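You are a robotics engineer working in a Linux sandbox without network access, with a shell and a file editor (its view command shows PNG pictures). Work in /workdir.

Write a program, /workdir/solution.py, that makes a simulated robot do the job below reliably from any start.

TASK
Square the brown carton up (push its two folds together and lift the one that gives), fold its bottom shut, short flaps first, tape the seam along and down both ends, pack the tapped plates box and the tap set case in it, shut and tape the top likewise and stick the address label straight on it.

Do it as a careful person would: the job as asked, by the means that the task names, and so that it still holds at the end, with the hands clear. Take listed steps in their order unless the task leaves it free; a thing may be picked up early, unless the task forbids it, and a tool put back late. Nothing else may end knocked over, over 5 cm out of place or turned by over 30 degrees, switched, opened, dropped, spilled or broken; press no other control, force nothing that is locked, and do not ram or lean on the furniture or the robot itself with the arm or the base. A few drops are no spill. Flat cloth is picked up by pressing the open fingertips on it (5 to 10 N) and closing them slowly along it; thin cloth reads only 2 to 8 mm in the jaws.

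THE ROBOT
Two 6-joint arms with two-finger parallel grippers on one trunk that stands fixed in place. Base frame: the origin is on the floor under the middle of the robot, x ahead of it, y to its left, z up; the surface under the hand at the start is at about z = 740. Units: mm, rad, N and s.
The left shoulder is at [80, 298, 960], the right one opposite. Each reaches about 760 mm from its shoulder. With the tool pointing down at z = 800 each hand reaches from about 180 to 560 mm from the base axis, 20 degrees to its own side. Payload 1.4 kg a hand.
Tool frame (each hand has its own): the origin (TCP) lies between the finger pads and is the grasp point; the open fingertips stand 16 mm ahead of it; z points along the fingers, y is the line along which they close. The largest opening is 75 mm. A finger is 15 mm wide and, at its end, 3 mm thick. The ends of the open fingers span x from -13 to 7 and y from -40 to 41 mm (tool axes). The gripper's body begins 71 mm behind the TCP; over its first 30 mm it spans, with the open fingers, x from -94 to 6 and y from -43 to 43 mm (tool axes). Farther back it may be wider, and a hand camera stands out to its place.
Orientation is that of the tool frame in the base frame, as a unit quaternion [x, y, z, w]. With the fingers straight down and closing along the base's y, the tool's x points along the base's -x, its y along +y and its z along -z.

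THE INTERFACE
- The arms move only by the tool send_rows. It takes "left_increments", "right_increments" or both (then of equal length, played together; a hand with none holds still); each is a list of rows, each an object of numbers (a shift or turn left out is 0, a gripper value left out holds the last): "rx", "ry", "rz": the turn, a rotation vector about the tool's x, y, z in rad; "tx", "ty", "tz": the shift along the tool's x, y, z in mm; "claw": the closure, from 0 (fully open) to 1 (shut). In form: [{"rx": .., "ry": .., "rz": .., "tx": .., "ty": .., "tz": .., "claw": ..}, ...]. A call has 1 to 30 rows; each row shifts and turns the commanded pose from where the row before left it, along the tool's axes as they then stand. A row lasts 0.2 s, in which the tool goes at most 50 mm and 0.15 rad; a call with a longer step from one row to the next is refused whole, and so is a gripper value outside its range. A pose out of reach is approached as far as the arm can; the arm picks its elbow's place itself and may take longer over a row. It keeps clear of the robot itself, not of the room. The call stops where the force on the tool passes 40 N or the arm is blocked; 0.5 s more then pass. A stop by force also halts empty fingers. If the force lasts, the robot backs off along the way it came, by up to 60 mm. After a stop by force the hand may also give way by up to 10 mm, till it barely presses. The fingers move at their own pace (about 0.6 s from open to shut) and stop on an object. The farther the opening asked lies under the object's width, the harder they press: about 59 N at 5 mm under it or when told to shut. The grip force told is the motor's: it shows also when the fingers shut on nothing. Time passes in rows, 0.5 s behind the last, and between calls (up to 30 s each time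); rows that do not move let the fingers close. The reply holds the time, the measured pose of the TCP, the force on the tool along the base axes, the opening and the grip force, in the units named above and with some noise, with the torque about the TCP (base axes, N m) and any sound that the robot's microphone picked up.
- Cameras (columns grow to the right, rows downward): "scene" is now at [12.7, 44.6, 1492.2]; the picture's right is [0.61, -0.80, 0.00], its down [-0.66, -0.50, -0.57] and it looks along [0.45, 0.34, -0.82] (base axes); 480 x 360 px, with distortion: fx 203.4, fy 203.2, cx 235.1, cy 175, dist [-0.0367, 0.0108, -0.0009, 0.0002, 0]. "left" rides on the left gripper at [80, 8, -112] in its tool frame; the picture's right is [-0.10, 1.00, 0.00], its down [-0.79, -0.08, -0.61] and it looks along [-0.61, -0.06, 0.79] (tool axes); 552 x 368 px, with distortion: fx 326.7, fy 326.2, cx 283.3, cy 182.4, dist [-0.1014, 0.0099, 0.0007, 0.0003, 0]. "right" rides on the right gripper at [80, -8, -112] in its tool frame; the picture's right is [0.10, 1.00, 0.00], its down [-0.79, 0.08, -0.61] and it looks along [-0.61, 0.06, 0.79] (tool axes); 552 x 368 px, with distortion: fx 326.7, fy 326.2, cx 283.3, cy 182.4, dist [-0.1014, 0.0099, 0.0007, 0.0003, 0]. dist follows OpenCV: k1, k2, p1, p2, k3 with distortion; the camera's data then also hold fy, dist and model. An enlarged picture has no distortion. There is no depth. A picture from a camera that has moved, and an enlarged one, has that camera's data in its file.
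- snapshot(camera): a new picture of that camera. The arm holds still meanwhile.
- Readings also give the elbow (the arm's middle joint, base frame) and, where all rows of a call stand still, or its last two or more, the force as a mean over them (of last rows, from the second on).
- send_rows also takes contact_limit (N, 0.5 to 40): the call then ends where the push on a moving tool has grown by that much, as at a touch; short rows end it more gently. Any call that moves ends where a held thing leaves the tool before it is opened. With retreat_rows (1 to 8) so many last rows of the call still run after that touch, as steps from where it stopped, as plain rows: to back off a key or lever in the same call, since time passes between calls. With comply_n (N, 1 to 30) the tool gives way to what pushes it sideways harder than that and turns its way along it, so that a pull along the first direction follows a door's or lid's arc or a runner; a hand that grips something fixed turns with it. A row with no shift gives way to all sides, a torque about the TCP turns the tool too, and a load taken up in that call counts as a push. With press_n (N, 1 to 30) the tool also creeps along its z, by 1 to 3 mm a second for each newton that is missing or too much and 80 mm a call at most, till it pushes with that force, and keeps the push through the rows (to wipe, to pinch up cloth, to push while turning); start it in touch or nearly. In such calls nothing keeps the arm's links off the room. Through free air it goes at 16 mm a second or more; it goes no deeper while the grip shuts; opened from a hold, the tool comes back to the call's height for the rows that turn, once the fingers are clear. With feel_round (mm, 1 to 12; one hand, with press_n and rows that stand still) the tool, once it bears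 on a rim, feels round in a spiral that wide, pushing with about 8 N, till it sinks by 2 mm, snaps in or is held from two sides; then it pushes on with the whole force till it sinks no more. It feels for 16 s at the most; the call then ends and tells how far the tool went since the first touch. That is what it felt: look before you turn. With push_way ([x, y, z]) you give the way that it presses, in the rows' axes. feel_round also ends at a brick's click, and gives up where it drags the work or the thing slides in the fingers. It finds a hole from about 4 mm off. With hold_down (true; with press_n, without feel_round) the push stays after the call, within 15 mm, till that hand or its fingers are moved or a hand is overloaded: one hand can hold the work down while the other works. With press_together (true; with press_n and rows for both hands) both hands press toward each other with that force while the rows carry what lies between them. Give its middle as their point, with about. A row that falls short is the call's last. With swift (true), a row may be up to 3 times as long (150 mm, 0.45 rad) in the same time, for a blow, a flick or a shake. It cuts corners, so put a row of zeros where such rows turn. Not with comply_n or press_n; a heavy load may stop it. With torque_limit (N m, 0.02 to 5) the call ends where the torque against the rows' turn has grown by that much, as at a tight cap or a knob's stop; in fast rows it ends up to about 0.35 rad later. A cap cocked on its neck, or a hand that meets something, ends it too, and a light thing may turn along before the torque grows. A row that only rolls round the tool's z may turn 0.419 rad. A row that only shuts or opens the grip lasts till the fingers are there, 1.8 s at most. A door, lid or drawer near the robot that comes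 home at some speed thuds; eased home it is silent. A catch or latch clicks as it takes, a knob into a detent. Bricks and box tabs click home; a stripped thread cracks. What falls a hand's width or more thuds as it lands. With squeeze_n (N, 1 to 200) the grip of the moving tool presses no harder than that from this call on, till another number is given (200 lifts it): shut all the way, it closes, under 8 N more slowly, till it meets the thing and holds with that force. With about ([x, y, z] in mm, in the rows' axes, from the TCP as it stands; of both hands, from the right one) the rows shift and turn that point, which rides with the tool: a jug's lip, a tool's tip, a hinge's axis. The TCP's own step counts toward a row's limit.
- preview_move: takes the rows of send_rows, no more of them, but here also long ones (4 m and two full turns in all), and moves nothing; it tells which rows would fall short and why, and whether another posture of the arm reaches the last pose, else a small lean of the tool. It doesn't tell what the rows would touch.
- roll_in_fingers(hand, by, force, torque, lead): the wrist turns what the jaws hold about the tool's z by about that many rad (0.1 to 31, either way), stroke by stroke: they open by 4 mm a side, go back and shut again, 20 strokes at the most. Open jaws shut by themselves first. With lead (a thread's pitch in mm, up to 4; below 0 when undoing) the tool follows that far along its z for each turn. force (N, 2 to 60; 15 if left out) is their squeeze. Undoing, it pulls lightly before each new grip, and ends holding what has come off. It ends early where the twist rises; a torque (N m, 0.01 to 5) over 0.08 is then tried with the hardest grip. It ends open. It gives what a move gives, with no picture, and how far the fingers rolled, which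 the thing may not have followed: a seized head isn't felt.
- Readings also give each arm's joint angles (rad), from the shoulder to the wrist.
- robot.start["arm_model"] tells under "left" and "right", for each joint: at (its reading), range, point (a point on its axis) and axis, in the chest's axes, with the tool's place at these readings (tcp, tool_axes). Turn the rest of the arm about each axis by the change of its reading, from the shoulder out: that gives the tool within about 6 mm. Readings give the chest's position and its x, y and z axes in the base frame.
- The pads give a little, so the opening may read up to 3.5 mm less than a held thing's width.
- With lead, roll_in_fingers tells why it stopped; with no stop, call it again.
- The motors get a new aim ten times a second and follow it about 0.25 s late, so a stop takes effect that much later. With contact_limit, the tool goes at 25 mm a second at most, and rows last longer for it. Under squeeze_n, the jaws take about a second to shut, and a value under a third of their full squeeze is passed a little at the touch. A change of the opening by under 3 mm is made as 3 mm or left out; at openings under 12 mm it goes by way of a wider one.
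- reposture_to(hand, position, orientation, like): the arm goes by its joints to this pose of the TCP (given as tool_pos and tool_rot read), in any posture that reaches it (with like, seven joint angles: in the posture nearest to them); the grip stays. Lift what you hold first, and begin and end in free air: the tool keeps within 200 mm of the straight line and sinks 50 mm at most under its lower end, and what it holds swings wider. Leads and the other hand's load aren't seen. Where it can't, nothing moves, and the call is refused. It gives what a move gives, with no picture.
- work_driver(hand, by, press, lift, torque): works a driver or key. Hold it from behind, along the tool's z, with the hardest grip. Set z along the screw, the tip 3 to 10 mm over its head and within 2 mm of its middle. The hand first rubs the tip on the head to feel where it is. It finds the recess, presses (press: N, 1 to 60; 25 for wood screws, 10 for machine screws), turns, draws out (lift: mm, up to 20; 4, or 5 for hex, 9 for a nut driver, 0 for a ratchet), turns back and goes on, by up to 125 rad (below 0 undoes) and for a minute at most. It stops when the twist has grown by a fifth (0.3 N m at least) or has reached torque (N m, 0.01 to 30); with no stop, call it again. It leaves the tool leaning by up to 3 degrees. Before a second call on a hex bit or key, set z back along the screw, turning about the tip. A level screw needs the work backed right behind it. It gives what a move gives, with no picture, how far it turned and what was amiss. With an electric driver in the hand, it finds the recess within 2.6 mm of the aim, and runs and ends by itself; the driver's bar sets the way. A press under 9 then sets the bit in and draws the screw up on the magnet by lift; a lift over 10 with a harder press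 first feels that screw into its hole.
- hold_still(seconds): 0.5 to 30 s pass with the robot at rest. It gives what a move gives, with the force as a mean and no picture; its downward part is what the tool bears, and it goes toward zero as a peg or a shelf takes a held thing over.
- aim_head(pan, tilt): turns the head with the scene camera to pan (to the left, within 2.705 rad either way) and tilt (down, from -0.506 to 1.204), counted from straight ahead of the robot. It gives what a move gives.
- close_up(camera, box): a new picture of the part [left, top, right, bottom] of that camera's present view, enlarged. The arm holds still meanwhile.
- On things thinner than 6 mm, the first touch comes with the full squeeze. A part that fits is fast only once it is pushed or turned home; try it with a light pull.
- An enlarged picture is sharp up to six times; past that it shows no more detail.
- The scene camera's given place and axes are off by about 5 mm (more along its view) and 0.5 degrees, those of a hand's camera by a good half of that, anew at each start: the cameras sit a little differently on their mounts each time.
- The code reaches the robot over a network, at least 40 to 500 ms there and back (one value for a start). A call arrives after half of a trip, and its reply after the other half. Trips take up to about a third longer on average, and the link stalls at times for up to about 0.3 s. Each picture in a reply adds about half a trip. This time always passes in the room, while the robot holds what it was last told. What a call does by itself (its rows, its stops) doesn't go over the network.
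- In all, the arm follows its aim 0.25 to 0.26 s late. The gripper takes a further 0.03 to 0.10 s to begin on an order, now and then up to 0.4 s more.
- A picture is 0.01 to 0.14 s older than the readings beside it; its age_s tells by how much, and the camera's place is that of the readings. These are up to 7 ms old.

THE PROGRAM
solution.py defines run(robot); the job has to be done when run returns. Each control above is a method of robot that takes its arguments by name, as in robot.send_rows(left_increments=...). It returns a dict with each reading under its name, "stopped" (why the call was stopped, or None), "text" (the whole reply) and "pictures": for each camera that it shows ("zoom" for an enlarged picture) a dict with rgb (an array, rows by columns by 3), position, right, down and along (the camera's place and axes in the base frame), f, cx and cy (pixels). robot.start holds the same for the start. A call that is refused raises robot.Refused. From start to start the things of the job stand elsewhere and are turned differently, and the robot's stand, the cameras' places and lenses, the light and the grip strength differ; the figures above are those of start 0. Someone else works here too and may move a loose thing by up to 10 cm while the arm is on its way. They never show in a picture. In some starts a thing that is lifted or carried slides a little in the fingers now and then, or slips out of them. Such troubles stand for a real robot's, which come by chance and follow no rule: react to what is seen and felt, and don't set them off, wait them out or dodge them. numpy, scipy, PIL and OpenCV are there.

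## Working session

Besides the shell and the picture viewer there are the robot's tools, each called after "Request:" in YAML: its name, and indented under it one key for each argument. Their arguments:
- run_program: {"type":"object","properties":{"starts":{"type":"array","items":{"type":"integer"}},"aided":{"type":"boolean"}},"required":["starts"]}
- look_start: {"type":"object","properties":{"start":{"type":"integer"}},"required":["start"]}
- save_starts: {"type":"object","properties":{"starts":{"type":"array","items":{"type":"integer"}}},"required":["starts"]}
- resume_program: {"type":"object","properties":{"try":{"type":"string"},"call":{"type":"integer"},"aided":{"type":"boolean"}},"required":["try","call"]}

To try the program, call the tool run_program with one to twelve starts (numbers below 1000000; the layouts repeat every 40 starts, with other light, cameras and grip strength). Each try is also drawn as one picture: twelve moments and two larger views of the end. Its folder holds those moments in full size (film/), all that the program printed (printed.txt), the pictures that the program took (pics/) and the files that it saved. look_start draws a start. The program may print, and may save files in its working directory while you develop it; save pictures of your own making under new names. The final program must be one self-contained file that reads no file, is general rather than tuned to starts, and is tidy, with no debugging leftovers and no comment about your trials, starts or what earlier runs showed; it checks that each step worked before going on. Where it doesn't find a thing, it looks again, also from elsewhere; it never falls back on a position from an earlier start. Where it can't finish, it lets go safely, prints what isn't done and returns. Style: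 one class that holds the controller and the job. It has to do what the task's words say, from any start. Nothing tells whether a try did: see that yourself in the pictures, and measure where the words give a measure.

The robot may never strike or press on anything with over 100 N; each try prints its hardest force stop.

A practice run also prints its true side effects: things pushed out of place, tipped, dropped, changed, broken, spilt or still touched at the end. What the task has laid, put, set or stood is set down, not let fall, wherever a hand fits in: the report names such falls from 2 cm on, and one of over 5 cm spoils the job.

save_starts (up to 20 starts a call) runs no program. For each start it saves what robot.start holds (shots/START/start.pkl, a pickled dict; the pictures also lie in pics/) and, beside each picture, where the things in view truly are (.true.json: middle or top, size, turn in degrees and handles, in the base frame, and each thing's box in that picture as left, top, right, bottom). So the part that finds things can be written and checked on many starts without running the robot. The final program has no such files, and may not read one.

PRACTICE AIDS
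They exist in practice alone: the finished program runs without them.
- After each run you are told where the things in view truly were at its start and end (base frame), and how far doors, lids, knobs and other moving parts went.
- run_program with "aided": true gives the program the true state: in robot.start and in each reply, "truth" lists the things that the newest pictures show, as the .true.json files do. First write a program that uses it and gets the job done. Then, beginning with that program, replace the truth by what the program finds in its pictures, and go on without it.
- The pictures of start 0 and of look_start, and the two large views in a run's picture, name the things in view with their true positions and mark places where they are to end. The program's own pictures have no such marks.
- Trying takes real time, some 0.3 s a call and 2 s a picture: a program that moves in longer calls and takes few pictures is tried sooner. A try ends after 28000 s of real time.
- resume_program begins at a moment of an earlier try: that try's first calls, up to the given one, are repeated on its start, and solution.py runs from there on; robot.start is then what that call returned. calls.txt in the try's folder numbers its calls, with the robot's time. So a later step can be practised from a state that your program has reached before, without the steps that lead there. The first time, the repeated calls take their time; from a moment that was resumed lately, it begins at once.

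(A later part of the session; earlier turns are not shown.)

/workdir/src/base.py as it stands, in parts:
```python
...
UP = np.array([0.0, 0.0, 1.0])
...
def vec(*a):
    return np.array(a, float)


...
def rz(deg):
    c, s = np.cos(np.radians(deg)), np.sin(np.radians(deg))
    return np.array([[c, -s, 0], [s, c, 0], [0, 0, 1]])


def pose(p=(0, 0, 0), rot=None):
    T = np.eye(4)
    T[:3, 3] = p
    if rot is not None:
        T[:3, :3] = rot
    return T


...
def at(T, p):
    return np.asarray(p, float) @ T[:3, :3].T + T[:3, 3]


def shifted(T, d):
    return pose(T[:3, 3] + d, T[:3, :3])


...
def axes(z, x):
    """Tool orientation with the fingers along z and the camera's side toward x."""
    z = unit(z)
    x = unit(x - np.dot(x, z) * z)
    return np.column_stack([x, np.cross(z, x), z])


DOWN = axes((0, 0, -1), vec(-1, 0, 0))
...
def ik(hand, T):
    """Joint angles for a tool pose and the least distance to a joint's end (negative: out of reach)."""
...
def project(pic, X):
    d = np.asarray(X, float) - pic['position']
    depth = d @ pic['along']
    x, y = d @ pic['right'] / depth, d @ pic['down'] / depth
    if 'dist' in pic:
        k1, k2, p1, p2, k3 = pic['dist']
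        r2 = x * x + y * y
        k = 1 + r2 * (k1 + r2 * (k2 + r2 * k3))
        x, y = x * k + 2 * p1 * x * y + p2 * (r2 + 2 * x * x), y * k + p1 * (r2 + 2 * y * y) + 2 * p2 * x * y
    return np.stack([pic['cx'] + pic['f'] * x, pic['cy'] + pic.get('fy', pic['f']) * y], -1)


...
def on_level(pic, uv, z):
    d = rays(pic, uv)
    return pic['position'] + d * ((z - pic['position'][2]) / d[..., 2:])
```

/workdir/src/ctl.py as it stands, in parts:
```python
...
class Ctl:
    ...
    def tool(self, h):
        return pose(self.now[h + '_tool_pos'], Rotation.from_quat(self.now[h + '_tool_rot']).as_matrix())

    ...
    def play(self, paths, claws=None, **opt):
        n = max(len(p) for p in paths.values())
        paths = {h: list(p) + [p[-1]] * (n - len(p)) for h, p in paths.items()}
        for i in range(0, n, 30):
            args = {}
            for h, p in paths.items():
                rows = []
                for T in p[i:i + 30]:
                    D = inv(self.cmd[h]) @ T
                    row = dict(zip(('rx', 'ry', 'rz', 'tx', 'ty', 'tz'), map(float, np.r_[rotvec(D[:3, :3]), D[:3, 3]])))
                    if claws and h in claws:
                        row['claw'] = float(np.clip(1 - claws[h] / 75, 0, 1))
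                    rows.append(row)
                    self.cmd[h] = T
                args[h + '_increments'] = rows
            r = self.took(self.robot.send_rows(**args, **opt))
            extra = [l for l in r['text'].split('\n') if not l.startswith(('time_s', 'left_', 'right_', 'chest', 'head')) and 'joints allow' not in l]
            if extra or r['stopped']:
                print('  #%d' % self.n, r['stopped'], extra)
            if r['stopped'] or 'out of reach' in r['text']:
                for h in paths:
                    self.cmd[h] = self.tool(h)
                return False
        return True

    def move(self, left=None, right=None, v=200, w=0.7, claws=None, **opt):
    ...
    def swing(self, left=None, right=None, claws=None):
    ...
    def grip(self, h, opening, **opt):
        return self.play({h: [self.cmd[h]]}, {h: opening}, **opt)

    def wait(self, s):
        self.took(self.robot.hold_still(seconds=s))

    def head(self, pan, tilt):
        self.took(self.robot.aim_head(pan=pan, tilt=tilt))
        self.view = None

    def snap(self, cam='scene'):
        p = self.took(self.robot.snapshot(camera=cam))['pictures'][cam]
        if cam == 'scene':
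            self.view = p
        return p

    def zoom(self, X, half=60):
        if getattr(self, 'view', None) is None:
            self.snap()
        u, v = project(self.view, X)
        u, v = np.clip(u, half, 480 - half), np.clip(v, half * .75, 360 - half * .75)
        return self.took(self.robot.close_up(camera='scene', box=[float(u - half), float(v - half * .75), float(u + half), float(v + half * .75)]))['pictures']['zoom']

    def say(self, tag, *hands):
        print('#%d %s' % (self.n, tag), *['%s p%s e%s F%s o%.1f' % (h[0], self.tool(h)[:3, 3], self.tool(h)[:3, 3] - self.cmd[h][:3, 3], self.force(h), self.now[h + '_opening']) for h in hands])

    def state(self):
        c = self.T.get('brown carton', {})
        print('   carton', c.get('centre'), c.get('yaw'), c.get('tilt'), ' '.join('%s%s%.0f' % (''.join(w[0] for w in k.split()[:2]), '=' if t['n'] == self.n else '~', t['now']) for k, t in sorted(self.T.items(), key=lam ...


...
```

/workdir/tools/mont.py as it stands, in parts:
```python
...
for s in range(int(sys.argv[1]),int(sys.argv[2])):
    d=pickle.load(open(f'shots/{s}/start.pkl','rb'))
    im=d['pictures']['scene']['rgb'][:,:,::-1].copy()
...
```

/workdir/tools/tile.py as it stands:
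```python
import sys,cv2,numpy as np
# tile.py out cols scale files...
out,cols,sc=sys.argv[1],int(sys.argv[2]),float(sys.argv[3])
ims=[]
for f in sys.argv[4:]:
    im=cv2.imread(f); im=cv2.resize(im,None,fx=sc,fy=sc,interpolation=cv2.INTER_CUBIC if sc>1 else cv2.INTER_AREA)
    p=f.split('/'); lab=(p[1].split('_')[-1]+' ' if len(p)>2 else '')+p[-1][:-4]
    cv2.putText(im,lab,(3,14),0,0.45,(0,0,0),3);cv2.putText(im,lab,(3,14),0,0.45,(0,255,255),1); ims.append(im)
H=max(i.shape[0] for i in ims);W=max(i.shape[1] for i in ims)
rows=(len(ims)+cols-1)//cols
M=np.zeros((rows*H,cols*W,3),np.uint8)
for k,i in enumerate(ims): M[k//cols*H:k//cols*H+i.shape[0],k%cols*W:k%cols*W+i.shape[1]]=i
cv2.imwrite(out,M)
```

View /workdir/view/a.png

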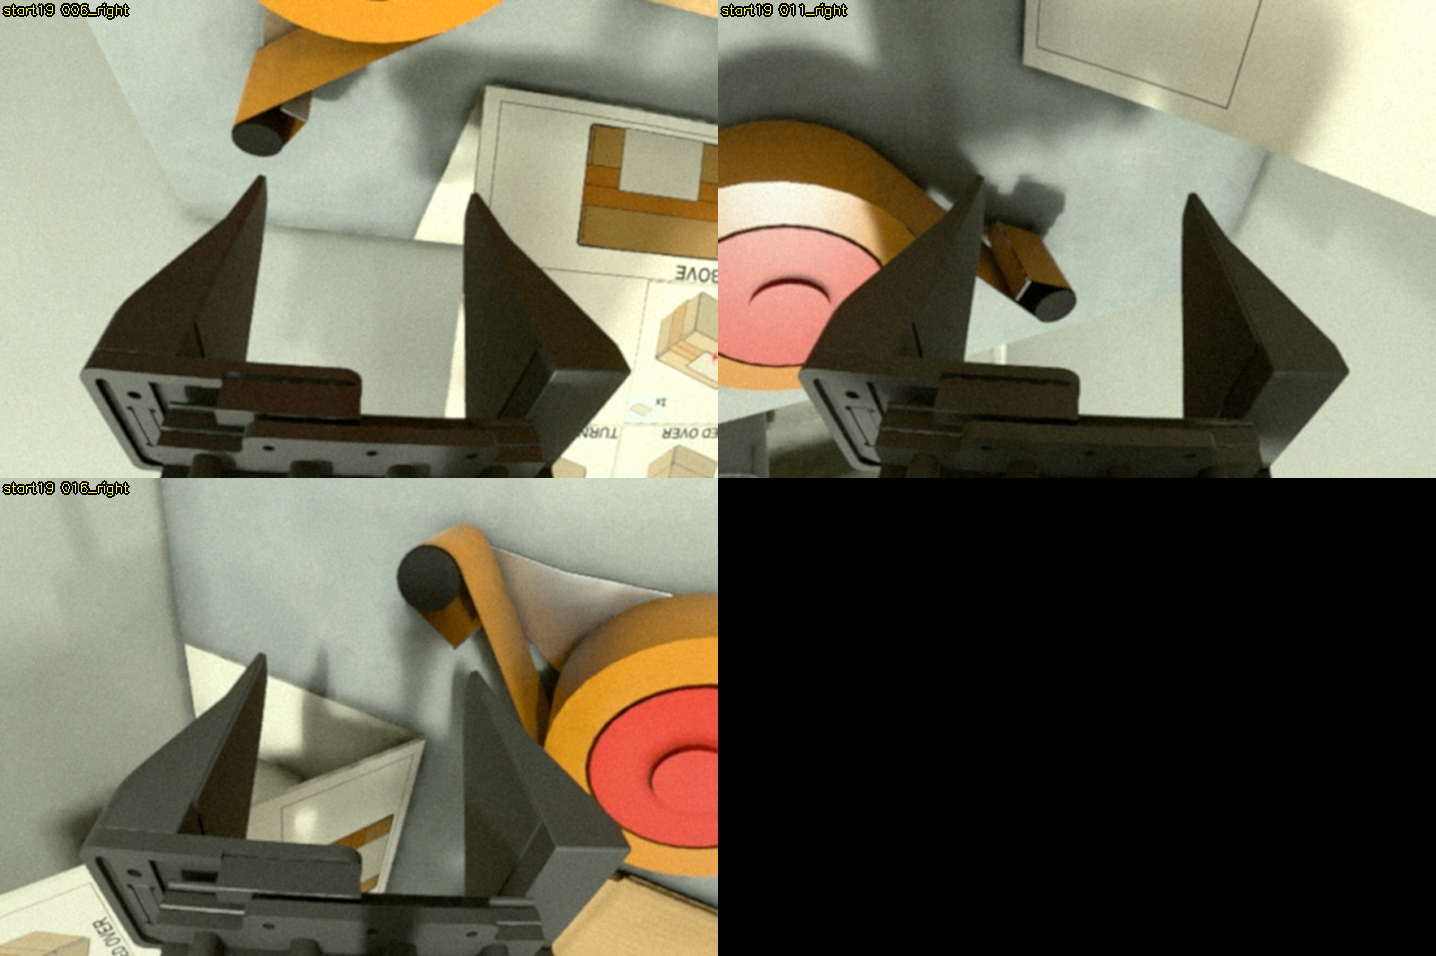

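View /workdir/view/b.png

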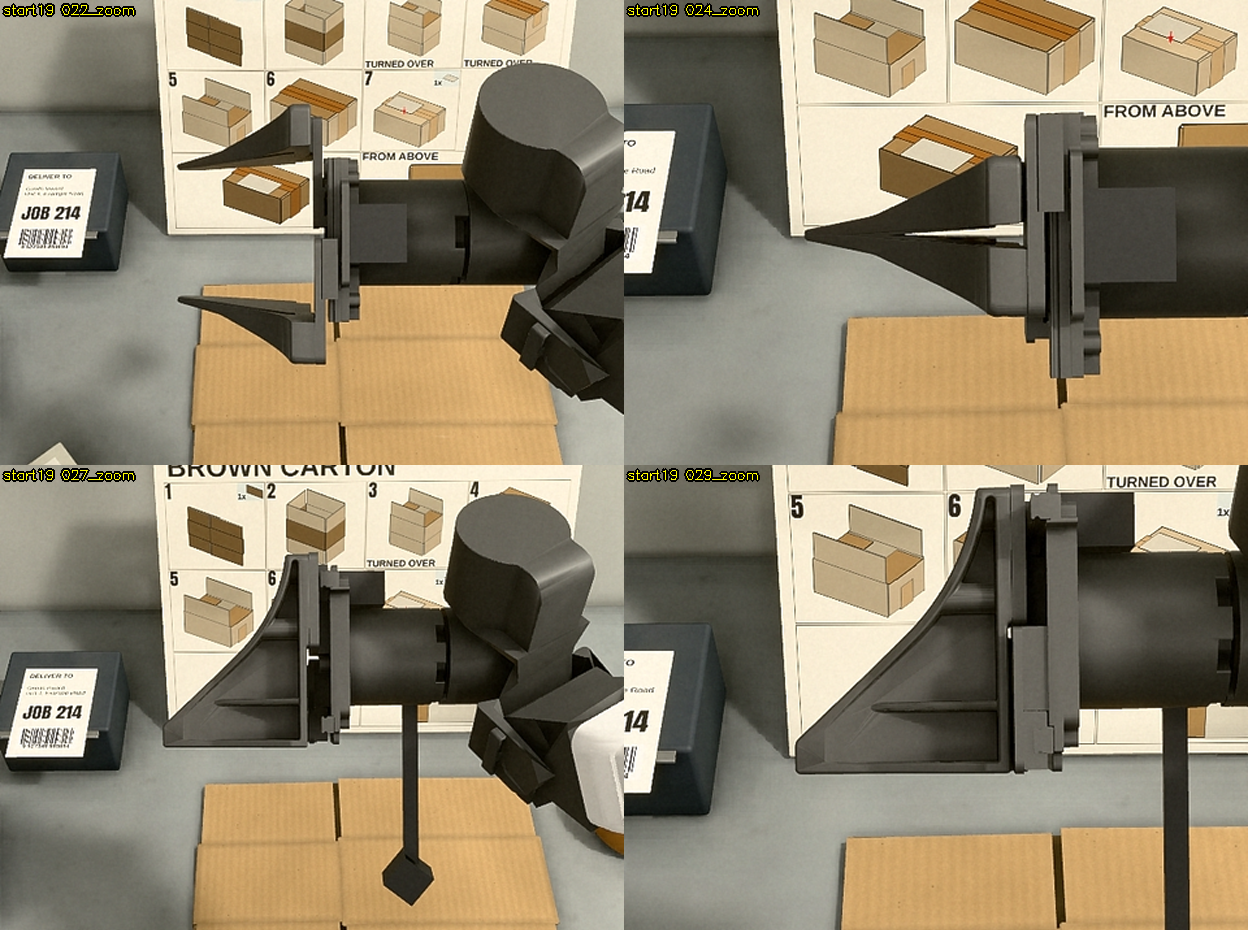

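```bash
cd /workdir && cat > tools/u.py <<'EOF'
import sys,json,pickle,glob,os
exec(open('/workdir/src/base.py').read())
np.set_printoptions(precision=1,suppress=True,linewidth=200)
def rundir(n): return glob.glob('/workdir/runs/%03d_*'%n)[0]
def pic(f):
    p=json.load(open(f[:-4]+'.json'))
    for k in ('position','right','down','along','dist'):
        if k in p: p[k]=np.array(p[k],float)
    p['rgb']=cv2.imread(f)[:,:,::-1].copy(); return p
def rp(n,k): return pic(glob.glob(rundir(n)+'/pics/%03d_*.png'%k)[0])
def log(n): return pickle.load(open(glob.glob(rundir(n)+'/**/log.pkl',recursive=True)[0],'rb'))
def rect(p,o,a,b,ra,rb,s=4,grid=10):
    """rectify on plane o+u*a+v*b ; u to the right, v up"""
    U,V=np.meshgrid(np.arange(ra[0],ra[1],1/s),np.arange(rb[1],rb[0],-1/s))
    uv=project(p,np.array(o)+U[...,None]*np.array(a)+V[...,None]*np.array(b)).astype(np.float32)
    im=cv2.remap(p['rgb'][:,:,::-1],uv[...,0],uv[...,1],cv2.INTER_CUBIC)
    if grid:
        g=im.copy()
        for u in range(int(np.ceil(ra[0]/grid))*grid,int(ra[1]),grid): cv2.line(g,(int((u-ra[0])*s),0),(int((u-ra[0])*s),9999),(255,255,0),1)
        for v in range(int(np.ceil(rb[0]/grid))*grid,int(rb[1]),grid): cv2.line(g,(0,int((rb[1]-v)*s)),(9999,int((rb[1]-v)*s)),(255,255,0),1)
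        im=cv2.addWeighted(im,.75,g,.25,0)
        for u in range(int(np.ceil(ra[0]/grid/2))*grid*2,int(ra[1]),grid*2): cv2.putText(im,str(u),(int((u-ra[0])*s)+1,12),0,.4,(0,0,255),1)
        for v in range(int(np.ceil(rb[0]/grid/2))*grid*2,int(rb[1]),grid*2): cv2.putText(im,str(v),(0,int((rb[1]-v)*s)-1),0,.4,(0,0,255),1)
    return im
def tile(ims,cols,out='/workdir/view/a.png'):
    H=max(i.shape[0] for i in ims);W=max(i.shape[1] for i in ims)
    M=np.zeros((((len(ims)+cols-1)//cols)*H,cols*W,3),np.uint8)
    for k,i in enumerate(ims): M[k//cols*H:k//cols*H+i.shape[0],k%cols*W:k%cols*W+i.shape[1]]=i if i.ndim==3 else i[...,None]
    cv2.imwrite(out,M)
def tool(e,h): return pose(e[h+'_tool_pos'],Rotation.from_quat(e[h+'_tool_rot']).as_matrix())
EOF
python3 - <<'EOF'
exec(open('/workdir/tools/u.py').read())
lg=log(6)
T1=[tool(e,R) for e in lg if e['n']==16][0];T2=[tool(e,R) for e in lg if e['n']==21][0]
ims=[rect(rp(6,22),at(T1,(6,0,0)),T1[:3,2],T1[:3,1],(-130,30),(-80,80)),rect(rp(6,24),at(T1,(6,0,0)),T1[:3,2],T1[:3,1],(-130,30),(-80,80)),
rect(rp(6,29),at(T2,(0,0,0)),T2[:3,2],T2[:3,0],(-130,30),(-110,20)),rect(rp(6,27),at(T2,(0,0,0)),T2[:3,2],T2[:3,0],(-290,30),(-150,110),2,20)]
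tile(ims,2)
s=open('/workdir/src/ctl.py').read()
s=s.replace("'chest', 'head'))","'chest', 'head', 'stop'))").replace("r['stopped'], extra)","(r['stopped'] or '')[:110], [e[:200] for e in extra])")
open('/workdir/src/ctl.py','w').write(s)
p=rp(4,6)
print(on_level(p,[(288,193),(367,335),(232,124),(238,28)],np.array(783.)),on_level(p,[(232,124),(238,28)],796))
EOF
```

```text
[[ 425.9 -411.   783. ]
 [ 301.  -433.   783. ]
 [ 496.7 -382.5  783. ]
 [ 609.1 -419.9  783. ]] [[ 488.2 -375.5  796. ]
 [ 598.6 -412.2  796. ]]
```

View /workdir/view/a.png

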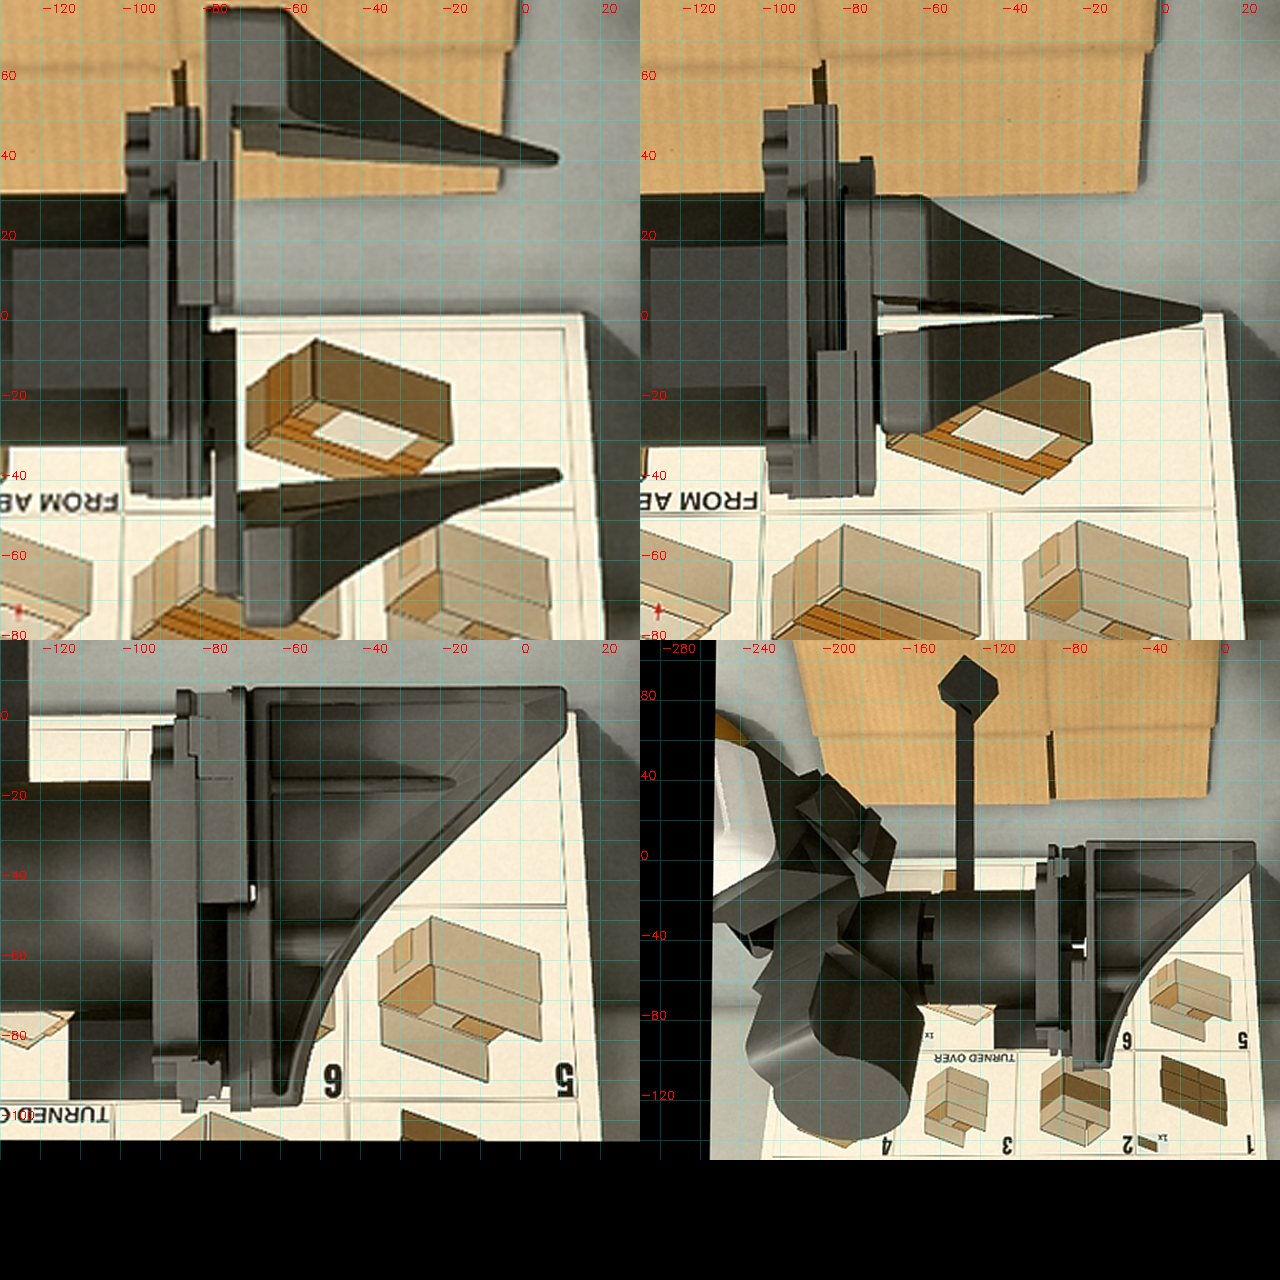

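```bash
cd /workdir
cat > exp/e2.py <<'EOF'
def experiment(c):
    c.head(-0.3,0.9)
    c.move(left=pose((250,480,1000),rz(40)@DOWN))
    G=pose((362,-409,765),rz(10)@DOWN)
    G=shifted(G,rz(10)@vec(35,0,0))
    c.move(right=[shifted(G,UP*150),G]);c.snap(R)
    c.grip(R,0);c.say('grip',R);c.snap(R);print(c.T['red tape gun'])
    c.move(right=shifted(G,UP*150));c.say('up',R);c.snap(R);print(c.T['red tape gun'])
    # side of the gun toward the head camera
    for P,z,x in (((330,-200,1050),(0.5,-0.2,-0.8),(0,-1,0)),((380,-150,1100),(0.8,0,0.6),(0,-1,0)),((300,-200,1100),(0,1,0),(-0.8,0,-0.6))):
        T=pose(P,axes(z,vec(*x))); q,m=ik(R,T); print(np.degrees(q),m)
        if m>0:
            c.swing(right=T); c.zoom(at(T,(-70,0,0)),90); c.say('show',R);print(c.T['red tape gun'])
            c.zoom(at(T,(-170,0,0)),35)
EOF
./mk exp/e2.py
```

```text
(no output)
```

Request:
run_program:
  starts: [19]
  aided: true

```text
start 19: the program ran to its end; ended at 16 s after 12 calls; force stops 0; side effects: tape gun is still touched; picture: runs/007_start19/film.png
truly, at the start (base frame, mm): brown carton middle [412.0, -10.0, 742.0], turned -90.0 degrees; tapped plates box middle [283.0, 189.0, 762.0], turned 40.0 degrees; brown carton inside top [372.0, -10.0, 813.0], turned -90.0 degrees; tap set case middle [418.0, 320.0, 754.0], turned 0.0 degrees; address label middle [572.0, 240.0, 815.0], turned -90.0 degrees; brown carton front bottom flap middle [331.0, -10.0, 742.0], turned to 0.0 degrees (shut 90.0, open 0.0); brown carton back bottom flap middle [331.0, -150.0, 751.0], turned to 0.0 degrees (shut 90.0, open 0.0); brown carton left bottom flap middle [335.0, 20.0, 748.0], turned to 0.0 degrees (shut 90.0, open 0.0); brown carton left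 wall middle [412.0, 20.0, 748.0], turned to 2.0 degrees (shut 90.0, open 0.0); brown carton back wall middle [412.0, -150.0, 751.0], turned to 178.0 degrees (shut 90.0, open 0.0); brown carton left top flap middle [489.0, 20.0, 748.0], turned to 0.0 degrees (shut 90.0, open 0.0); brown carton front top flap middle [493.0, -10.0, 742.0], turned to 0.0 degrees (shut 90.0, open 0.0); brown carton back top flap middle [493.0, -150.0, 751.0], turned to 0.0 degrees (shut 90.0, open 0.0); label feeder middle [598.0, 240.0, 777.0], turned -90.0 degrees; red tape gun middle [451.0, -376.0, 769.0], turned 10.0 degrees; thick washer middle [103.0, 501.0, 774.0], turned 0.0 degrees
truly, at the end (base frame, mm): brown carton middle [412.0, -10.0, 742.0], turned -90.0 degrees; tapped plates box middle [283.0, 189.0, 762.0], turned 40.0 degrees; brown carton inside top [372.0, -10.0, 813.0], turned -90.0 degrees; tap set case middle [418.0, 320.0, 754.0], turned 0.0 degrees; address label middle [572.0, 240.0, 815.0], turned -90.0 degrees; red tape gun middle [316.0, -141.0, 1024.0], turned 86.0 degrees; thick washer middle [163.0, 501.0, 774.0], turned 0.0 degrees; brown carton back bottom flap middle [331.0, -150.0, 751.0], turned to 0.0 degrees (shut 90.0, open 0.0); jig parts board middle [133.0, 615.0, 759.0], turned 0.0 degrees; brown carton back wall middle [412.0, -150.0, 751.0], turned to 178.0 degrees (shut 90.0, open 0.0); brown carton back top flap middle [493.0, -150.0, 751.0], turned to 0.0 degrees (shut 90.0, open 0.0); brown carton front bottom flap middle [331.0, -10.0, 742.0], turned to 0.0 degrees (shut 90.0, open 0.0); brown carton left bottom flap middle [335.0, 20.0, 748.0], turned to 0.0 degrees (shut 90.0, open 0.0); brown carton left wall middle [412.0,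 20.0, 748.0], turned to 2.0 degrees (shut 90.0, open 0.0); brown carton front top flap middle [493.0, -10.0, 742.0], turned to 0.0 degrees (shut 90.0, open 0.0); brown carton left top flap middle [489.0, 20.0, 748.0], turned to 0.0 degrees (shut 90.0, open 0.0)
truly, parts that move: brown carton front bottom flap turns from 90 (shut) to 0 (open) degrees: 0 at the start, 0 to 0 on the way, 0 at the end; brown carton back bottom flap turns from 90 (shut) to 0 (open) degrees: 0 at the start, 0 to 0 on the way, 0 at the end; brown carton left bottom flap turns from 90 (shut) to 0 (open) degrees: 0 at the start, 0 to 0 on the way, 0 at the end; brown carton left wall turns from 90 (shut) to 0 (open) degrees: 2 at the start, 2 to 2 on the way, 2 at the end; brown carton back wall turns from 90 (shut) to 0 (open) degrees: 178 at the start, 178 to 178 on the way, 178 at the end; brown carton left top flap turns from 90 (shut) to 0 (open) degrees: 0 at the start, 0 to 0 on the way, 0 at the end; brown carton front top flap turns from 90 (shut) to 0 (open) degrees: 0 at the start, 0 to 0 on the way, 0 at the end; brown carton back top flap turns from 90 (shut) to 0 (open) degrees: 0 at the start, 0 to 0 on the way, 0 at the end
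#5 grip r p[ 396.5 -403.7  767.1] e[ 0.  -0.8  2.1] F[ 1.8 -0.8  6.2] o21.8
{'name': 'red tape gun', 'centre': [453.0, -374.0, 769.0], 'size': [307.0, 125.0, 58.0], 'yaw': 11.0, 'tilt': 0, 'foot_top_z': [739.0, 799.0], 'handles': [[365.0, -408.0, 769.0]], 'n': 6}
#7 up r p[ 395.1 -404.3  913.2] e[-1.4 -1.4 -1.8] F[-1.6  0.4 -4.1] o21.8
{'name': 'red tape gun', 'centre': [452.0, -374.0, 913.0], 'size': [307.0, 125.0, 58.0], 'yaw': 11.0, 'tilt': 1, 'foot_top_z': [881.0, 945.0], 'handles': [[364.0, -409.0, 915.0]], 'n': 8}
[ 43.3  -6.9 104.   67.1 -30.4 -47.6] 0.36437171679876523
#11 show r p[ 326.1 -201.1 1044.4] e[-3.9 -1.1 -5.6] F[ 0.5  0.7 -2.5] o21.8
{'name': 'red tape gun', 'centre': [316.0, -141.0, 1024.0], 'size': [307.0, 125.0, 58.0], 'yaw': 86.0, 'tilt': 33, 'foot_top_z': [936.0, 1112.0], 'handles': [[324.0, -232.0, 1052.0]], 'n': 11}
[  46.1   29.9  148.3 -135.4  -35.2 -121.9] -0.8286900785667897
[ -13.5   21.7  100.3  148.    76.5 -126.9] -1.0481390898465606
```

```bash
cd /workdir && python3 tools/tile.py view/b.png 3 1 runs/007_start19/pics/*zoom.png $(ls runs/007_start19/pics/*_right.png | tail -3)
```

```text
(no output)
```

View /workdir/view/b.png

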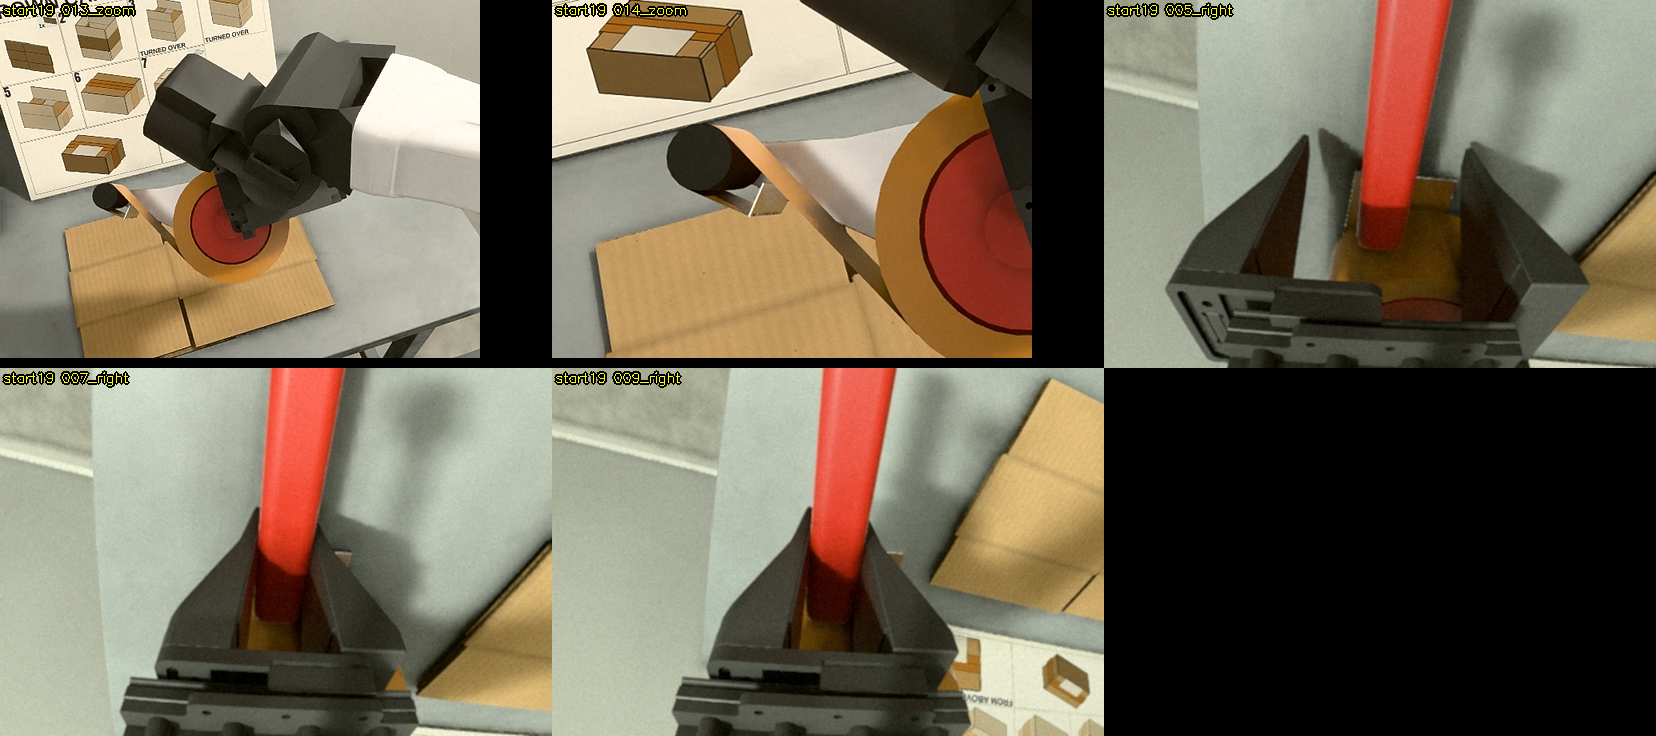

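```bash
cd /workdir && python3 - <<'EOF'
exec(open('/workdir/tools/u.py').read())
lg=log(7)
for e in lg: print(e['n'],len(e.get('truth',[])),[t['centre'] for t in e.get('truth',[]) if t['name']=='red tape gun'],end=';')
T=[tool(e,R) for e in lg if e['n']==9][0]
# gun frame from tool
u,v,w=-T[:3,0],T[:3,1],-T[:3,2]
H=vec(324,-232,1052)
tile([rect(rp(7,14),H+w*25,u,v,(130,270),(-70,60),5)],1)
EOF
cat > exp/e3.py <<'EOF'
def tip(p,rot,t=(5,0,14)):
    return pose(vec(*p)-rot@vec(*t),rot)
def experiment(c):
    c.head(0,0.95);c.snap()
    k=c.T['brown carton']; C=pose(k['centre'][:2]+[740],rz(k['yaw']+90))
    RL=axes((0,-np.sin(0.9),-np.cos(0.9)),vec(-1,0,0))
    RR=axes((0,0.5,-0.866),vec(0,1,0))
    def arc(th,r): return C@tip((0,-100-r*np.cos(np.radians(th)),r*np.sin(np.radians(th))),RR)
    Lp=C@tip((0,102,2),RL,(0,0,15))
    c.swing(left=shifted(Lp,vec(0,15,100)),right=shifted(arc(1,160),UP*100),claws={L:0,R:55})
    c.move(left=shifted(Lp,vec(0,15,0)),right=arc(1,160),v=100);c.say('down',L,R)
    c.move(left=Lp,right=arc(1,142),v=30);c.say('in',L,R);c.state()
    c.move(right=arc(1,135),v=30);c.say('in',L,R);c.zoom(C[:3,3]+vec(0,-70,50),90);c.state()
    c.move(right=[arc(5,130),arc(10,127),arc(20,125)],v=50);c.say('20',L,R);c.state()
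    th=20
    for goal in (45,70,90,105,115):
        c.move(right=[arc(t,125) for t in np.arange(th,goal+1,5)],v=100);c.say(str(goal),R);c.zoom(C[:3,3]+vec(0,-70,50),90);c.state()
        th=goal-40
        c.move(right=[arc(t,125) for t in np.arange(goal,th-1,-5)],v=100);c.state()
    c.wait(10);c.state()
EOF
./mk exp/e3.py
```

```text
0 16 [[451.0, -376.0, 769.0]];1 16 [[451.0, -376.0, 769.0]];2 16 [];3 16 [[451.0, -376.0, 769.0]];4 16 [[451.0, -376.0, 769.0]];5 16 [[453.0, -374.0, 769.0]];6 16 [[453.0, -374.0, 769.0]];7 16 [[452.0, -374.0, 913.0]];8 16 [[452.0, -374.0, 913.0]];9 16 [[316.0, -141.0, 1024.0]];10 16 [[316.0, -141.0, 1024.0]];11 16 [[316.0, -141.0, 1024.0]];12 16 [[316.0, -141.0, 1024.0]];
```

View /workdir/view/a.png

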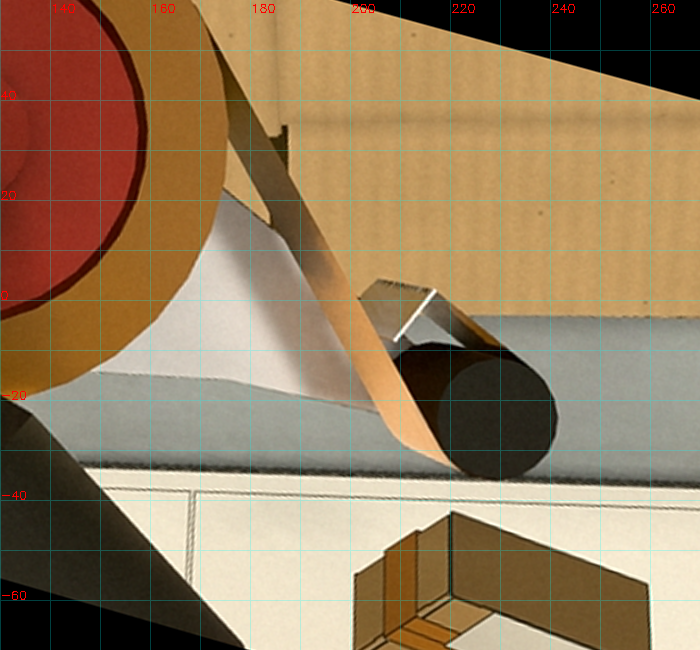

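Request:
run_program:
  starts: [19]
  aided: true

```text
start 19: the program ran to its end; ended at 56 s after 24 calls; force stops 6, the hardest at 54 N; side effects: none; picture: runs/008_start19/film.png
truly, at the start (base frame, mm): brown carton middle [412.0, -10.0, 742.0], turned -90.0 degrees; tapped plates box middle [283.0, 189.0, 762.0], turned 40.0 degrees; brown carton inside top [372.0, -10.0, 813.0], turned -90.0 degrees; tap set case middle [418.0, 320.0, 754.0], turned 0.0 degrees; address label middle [572.0, 240.0, 815.0], turned -90.0 degrees; brown carton front bottom flap middle [331.0, -10.0, 742.0], turned to 0.0 degrees (shut 90.0, open 0.0); brown carton back bottom flap middle [331.0, -150.0, 751.0], turned to 0.0 degrees (shut 90.0, open 0.0); brown carton left bottom flap middle [335.0, 20.0, 748.0], turned to 0.0 degrees (shut 90.0, open 0.0); brown carton left wall middle [412.0, 20.0, 748.0], turned to 2.0 degrees (shut 90.0, open 0.0); brown carton back wall middle [412.0, -150.0, 751.0], turned to 178.0 degrees (shut 90.0, open 0.0); brown carton left top flap middle [489.0, 20.0, 748.0], turned to 0.0 degrees (shut 90.0, open 0.0); brown carton front top flap middle [493.0, -10.0, 742.0], turned to 0.0 degrees (shut 90.0, open 0.0); brown carton back top flap middle [493.0, -150.0, 751.0], turned to 0.0 degrees (shut 90.0, open 0.0); label feeder middle [598.0, 240.0, 777.0], turned -90.0 degrees; red tape gun middle [451.0, -376.0, 769.0], turned 10.0 degrees; thick washer middle [103.0, 501.0, 774.0], turned 0.0 degrees
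truly, at the end (base frame, mm): brown carton middle [412.0, -10.0, 742.0], turned -90.0 degrees; tapped plates box middle [283.0, 189.0, 762.0], turned 40.0 degrees; brown carton inside top [372.0, -10.0, 813.0], turned -90.0 degrees; tap set case middle [418.0, 320.0, 754.0], turned 0.0 degrees; address label middle [572.0, 240.0, 815.0], turned -90.0 degrees; brown carton left wall middle [412.0, 20.0, 748.0], turned to 2.0 degrees (shut 90.0, open 0.0); brown carton back wall middle [412.0, -150.0, 751.0], turned to 178.0 degrees (shut 90.0, open 0.0); brown carton left bottom flap middle [335.0, 20.0, 748.0], turned to 0.0 degrees (shut 90.0, open 0.0); brown carton left top flap middle [489.0, 20.0, 748.0], turned to 0.0 degrees (shut 90.0, open 0.0); brown carton back bottom flap middle [331.0, -150.0, 751.0], turned to 0.0 degrees (shut 90.0, open 0.0); brown carton back top flap middle [493.0, -150.0, 751.0], turned to 0.0 degrees (shut 90.0, open 0.0); brown carton front bottom flap middle [331.0, -10.0, 742.0], turned to 0.0 degrees (shut 90.0, open 0.0); brown carton front top flap middle [493.0, -10.0, 742.0], turned to 0.0 degrees (shut 90.0, open 0.0); red tape gun middle [482.0, -336.0, 769.0], turned 10.0 degrees; label feeder middle [598.0, 240.0, 777.0], turned -90.0 degrees; leaflet middle [691.0, -80.0, 873.0], turned -90.0 degrees
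truly, parts that move: brown carton front bottom flap turns from 90 (shut) to 0 (open) degrees: 0 at the start, 0 to 0 on the way, 0 at the end; brown carton back bottom flap turns from 90 (shut) to 0 (open) degrees: 0 at the start, 0 to 0 on the way, 0 at the end; brown carton left bottom flap turns from 90 (shut) to 0 (open) degrees: 0 at the start, 0 to 0 on the way, 0 at the end; brown carton left wall turns from 90 (shut) to 0 (open) degrees: 2 at the start, 2 to 2 on the way, 2 at the end; brown carton back wall turns from 90 (shut) to 0 (open) degrees: 178 at the start, 178 to 178 on the way, 178 at the end; brown carton left top flap turns from 90 (shut) to 0 (open) degrees: 0 at the start, 0 to 0 on the way, 0 at the end; brown carton front top flap turns from 90 (shut) to 0 (open) degrees: 0 at the start, 0 to 0 on the way, 0 at the end; brown carton back top flap turns from 90 (shut) to 0 (open) degrees: 0 at the start, 0 to 0 on the way, 0 at the end
5.0
  #5 stopped in row 7 (right hand): the force on the tool passed its limit at 44 N (the readings are from after the []
#5 in l p[411.3 111.5 761.9] e[0. 0. 0.] F[ 0.1 -0.3 -0.2] o0.0 r p[ 427.6 -274.8  793. ] e[0. 0. 0.] F[ 1.4 -0.6  5.6] o55.2
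   carton [412.0, -10.0, 742.0] -90.0 0 bb=0 fb=0 lb=0 bt=0 ft=0 lt=0 bw=178 lw=2
  #6 stopped in row 7 (right hand): the force on the tool passed its limit at 44 N (the readings are from after the []
#6 in l p[411.1 111.3 761.5] e[-0.2 -0.2 -0.4] F[-0.3  0.5 -0.2] o0.0 r p[ 436.8 -269.6  787.8] e[0. 0. 0.] F[0.6 0.3 7.9] o55.2
   carton [412.0, -10.0, 742.0] -90.0 0 bb=0 fb=0 lb=0 bt=0 ft=0 lt=0 bw=178 lw=2
  #8 stopped in row 6 (right hand): the force on the tool passed its limit at 46 N (the readings are from after the []
#8 20 l p[410.8 111.2 761.3] e[-0.5 -0.3 -0.6] F[ 0.4 -0.2  0.5] o0.0 r p[ 445.6 -258.4  785.5] e[0. 0. 0.] F[-1.  -1.7  8.8] o55.0
   carton [412.0, -10.0, 742.0] -90.0 0 bb=0 fb=0 lb=0 bt=0 ft=0 lt=0 bw=178 lw=2
#9 45 r p[ 405.2 -208.4  833.7] e[-6.8  1.3 -4.3] F[ 0.6 -0.3 -0.5] o55.0
   carton [412.0, -10.0, 742.0] -90.0 0 bb=0 fb=0 lb=0 bt=0 ft=0 lt=0 bw=178 lw=2
  #11 stopped in row 9 (right hand): the force on the tool passed its limit at 54 N (the readings are from after the []
   carton [412.0, -10.0, 742.0] -90.0 0 bb=0 fb=0 lb=0 bt=0 ft=0 lt=0 bw=178 lw=2
  #12 stopped in row 3 (right hand): the force on the tool passed its limit at 46 N (the readings are from after the []
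#12 70 r p[ 419.1 -238.1  797.1] e[0. 0. 0.] F[ 1.  -1.7  7.5] o55.0
   carton [412.0, -10.0, 742.0] -90.0 0 bb=0 fb=0 lb=0 bt=0 ft=0 lt=0 bw=178 lw=2
   carton [412.0, -10.0, 742.0] -90.0 0 bb=0 fb=0 lb=0 bt=0 ft=0 lt=0 bw=178 lw=2
#15 90 r p[ 411.2 -122.5  868.8] e[-0.8 -1.2 -5.8] F[-0.5  0.1  0.3] o55.0
   carton [412.0, -10.0, 742.0] -90.0 0 bb=0 fb=0 lb=0 bt=0 ft=0 lt=0 bw=178 lw=2
   carton [412.0, -10.0, 742.0] -90.0 0 bb=0 fb=0 lb=0 bt=0 ft=0 lt=0 bw=178 lw=2
#18 105 r p[412.6 -89.2 864.7] e[ 0.6 -0.2 -5.7] F[-0.3 -0.8 -0.5] o55.0
   carton [412.0, -10.0, 742.0] -90.0 0 bb=0 fb=0 lb=0 bt=0 ft=0 lt=0 bw=178 lw=2
   carton [412.0, -10.0, 742.0] -90.0 0 bb=0 fb=0 lb=0 bt=0 ft=0 lt=0 bw=178 lw=2
#21 115 r p[412.2 -69.3 856.9] e[ 0.2 -0.8 -6. ] F[-0.7  0.   0.6] o55.0
   carton [412.0, -10.0, 742.0] -90.0 0 bb=0 fb=0 lb=0 bt=0 ft=0 lt=0 bw=178 lw=2
   carton [412.0, -10.0, 742.0] -90.0 0 bb=0 fb=0 lb=0 bt=0 ft=0 lt=0 bw=178 lw=2
   carton [412.0, -10.0, 742.0] -90.0 0 bb=0 fb=0 lb=0 bt=0 ft=0 lt=0 bw=178 lw=2
```

```bash
cd /workdir
python3 - <<'EOF'
exec(open('/workdir/tools/u.py').read())
ims=[]
for s in range(20):
    d=pickle.load(open(f'shots/{s}/start.pkl','rb'))
    T={}
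    for f in glob.glob(f'shots/{s}/pics/*.true.json'):
        for t in json.load(open(f))['things']: T[t['name']]=t
    sc=0.3
    im=rect(d['pictures']['scene'],(0,0,740),(0,-1,0),(1,0,0),(-650,650),(100,900),sc,0)
    px=lambda P:np.int32(np.c_[(650-P[:,1])*sc,(900-P[:,0])*sc])
    def box(c,sz,yaw,col):
        P=np.array([[-1,-1,0],[1,-1,0],[1,1,0],[-1,1,0]])*np.array(sz)/2@rz(yaw).T+c
        cv2.polylines(im,[px(P)],True,col,1)
    for n in ('tapped plates box','tap set case','label feeder','red tape gun','leaflet'):
        if n in T: box(T[n]['centre'],T[n]['size'],T[n]['yaw'],(0,255,255))
    yaw=T['brown carton inside']['yaw']; c=np.array(T['brown carton left wall']['pivot'])+rz(yaw)@vec(30,0,0)
    box(c,(340,231,0),yaw,(0,255,0))
    for x in (200,400,600): cv2.circle(im,tuple(px(np.array([[x,0]]))[0].tolist()),2,(0,0,255),-1)
    cv2.putText(im,str(s),(3,16),0,.6,(0,0,255),2)
    ims.append(im)
tile(ims,4)
EOF
```

```text
(no output)
```

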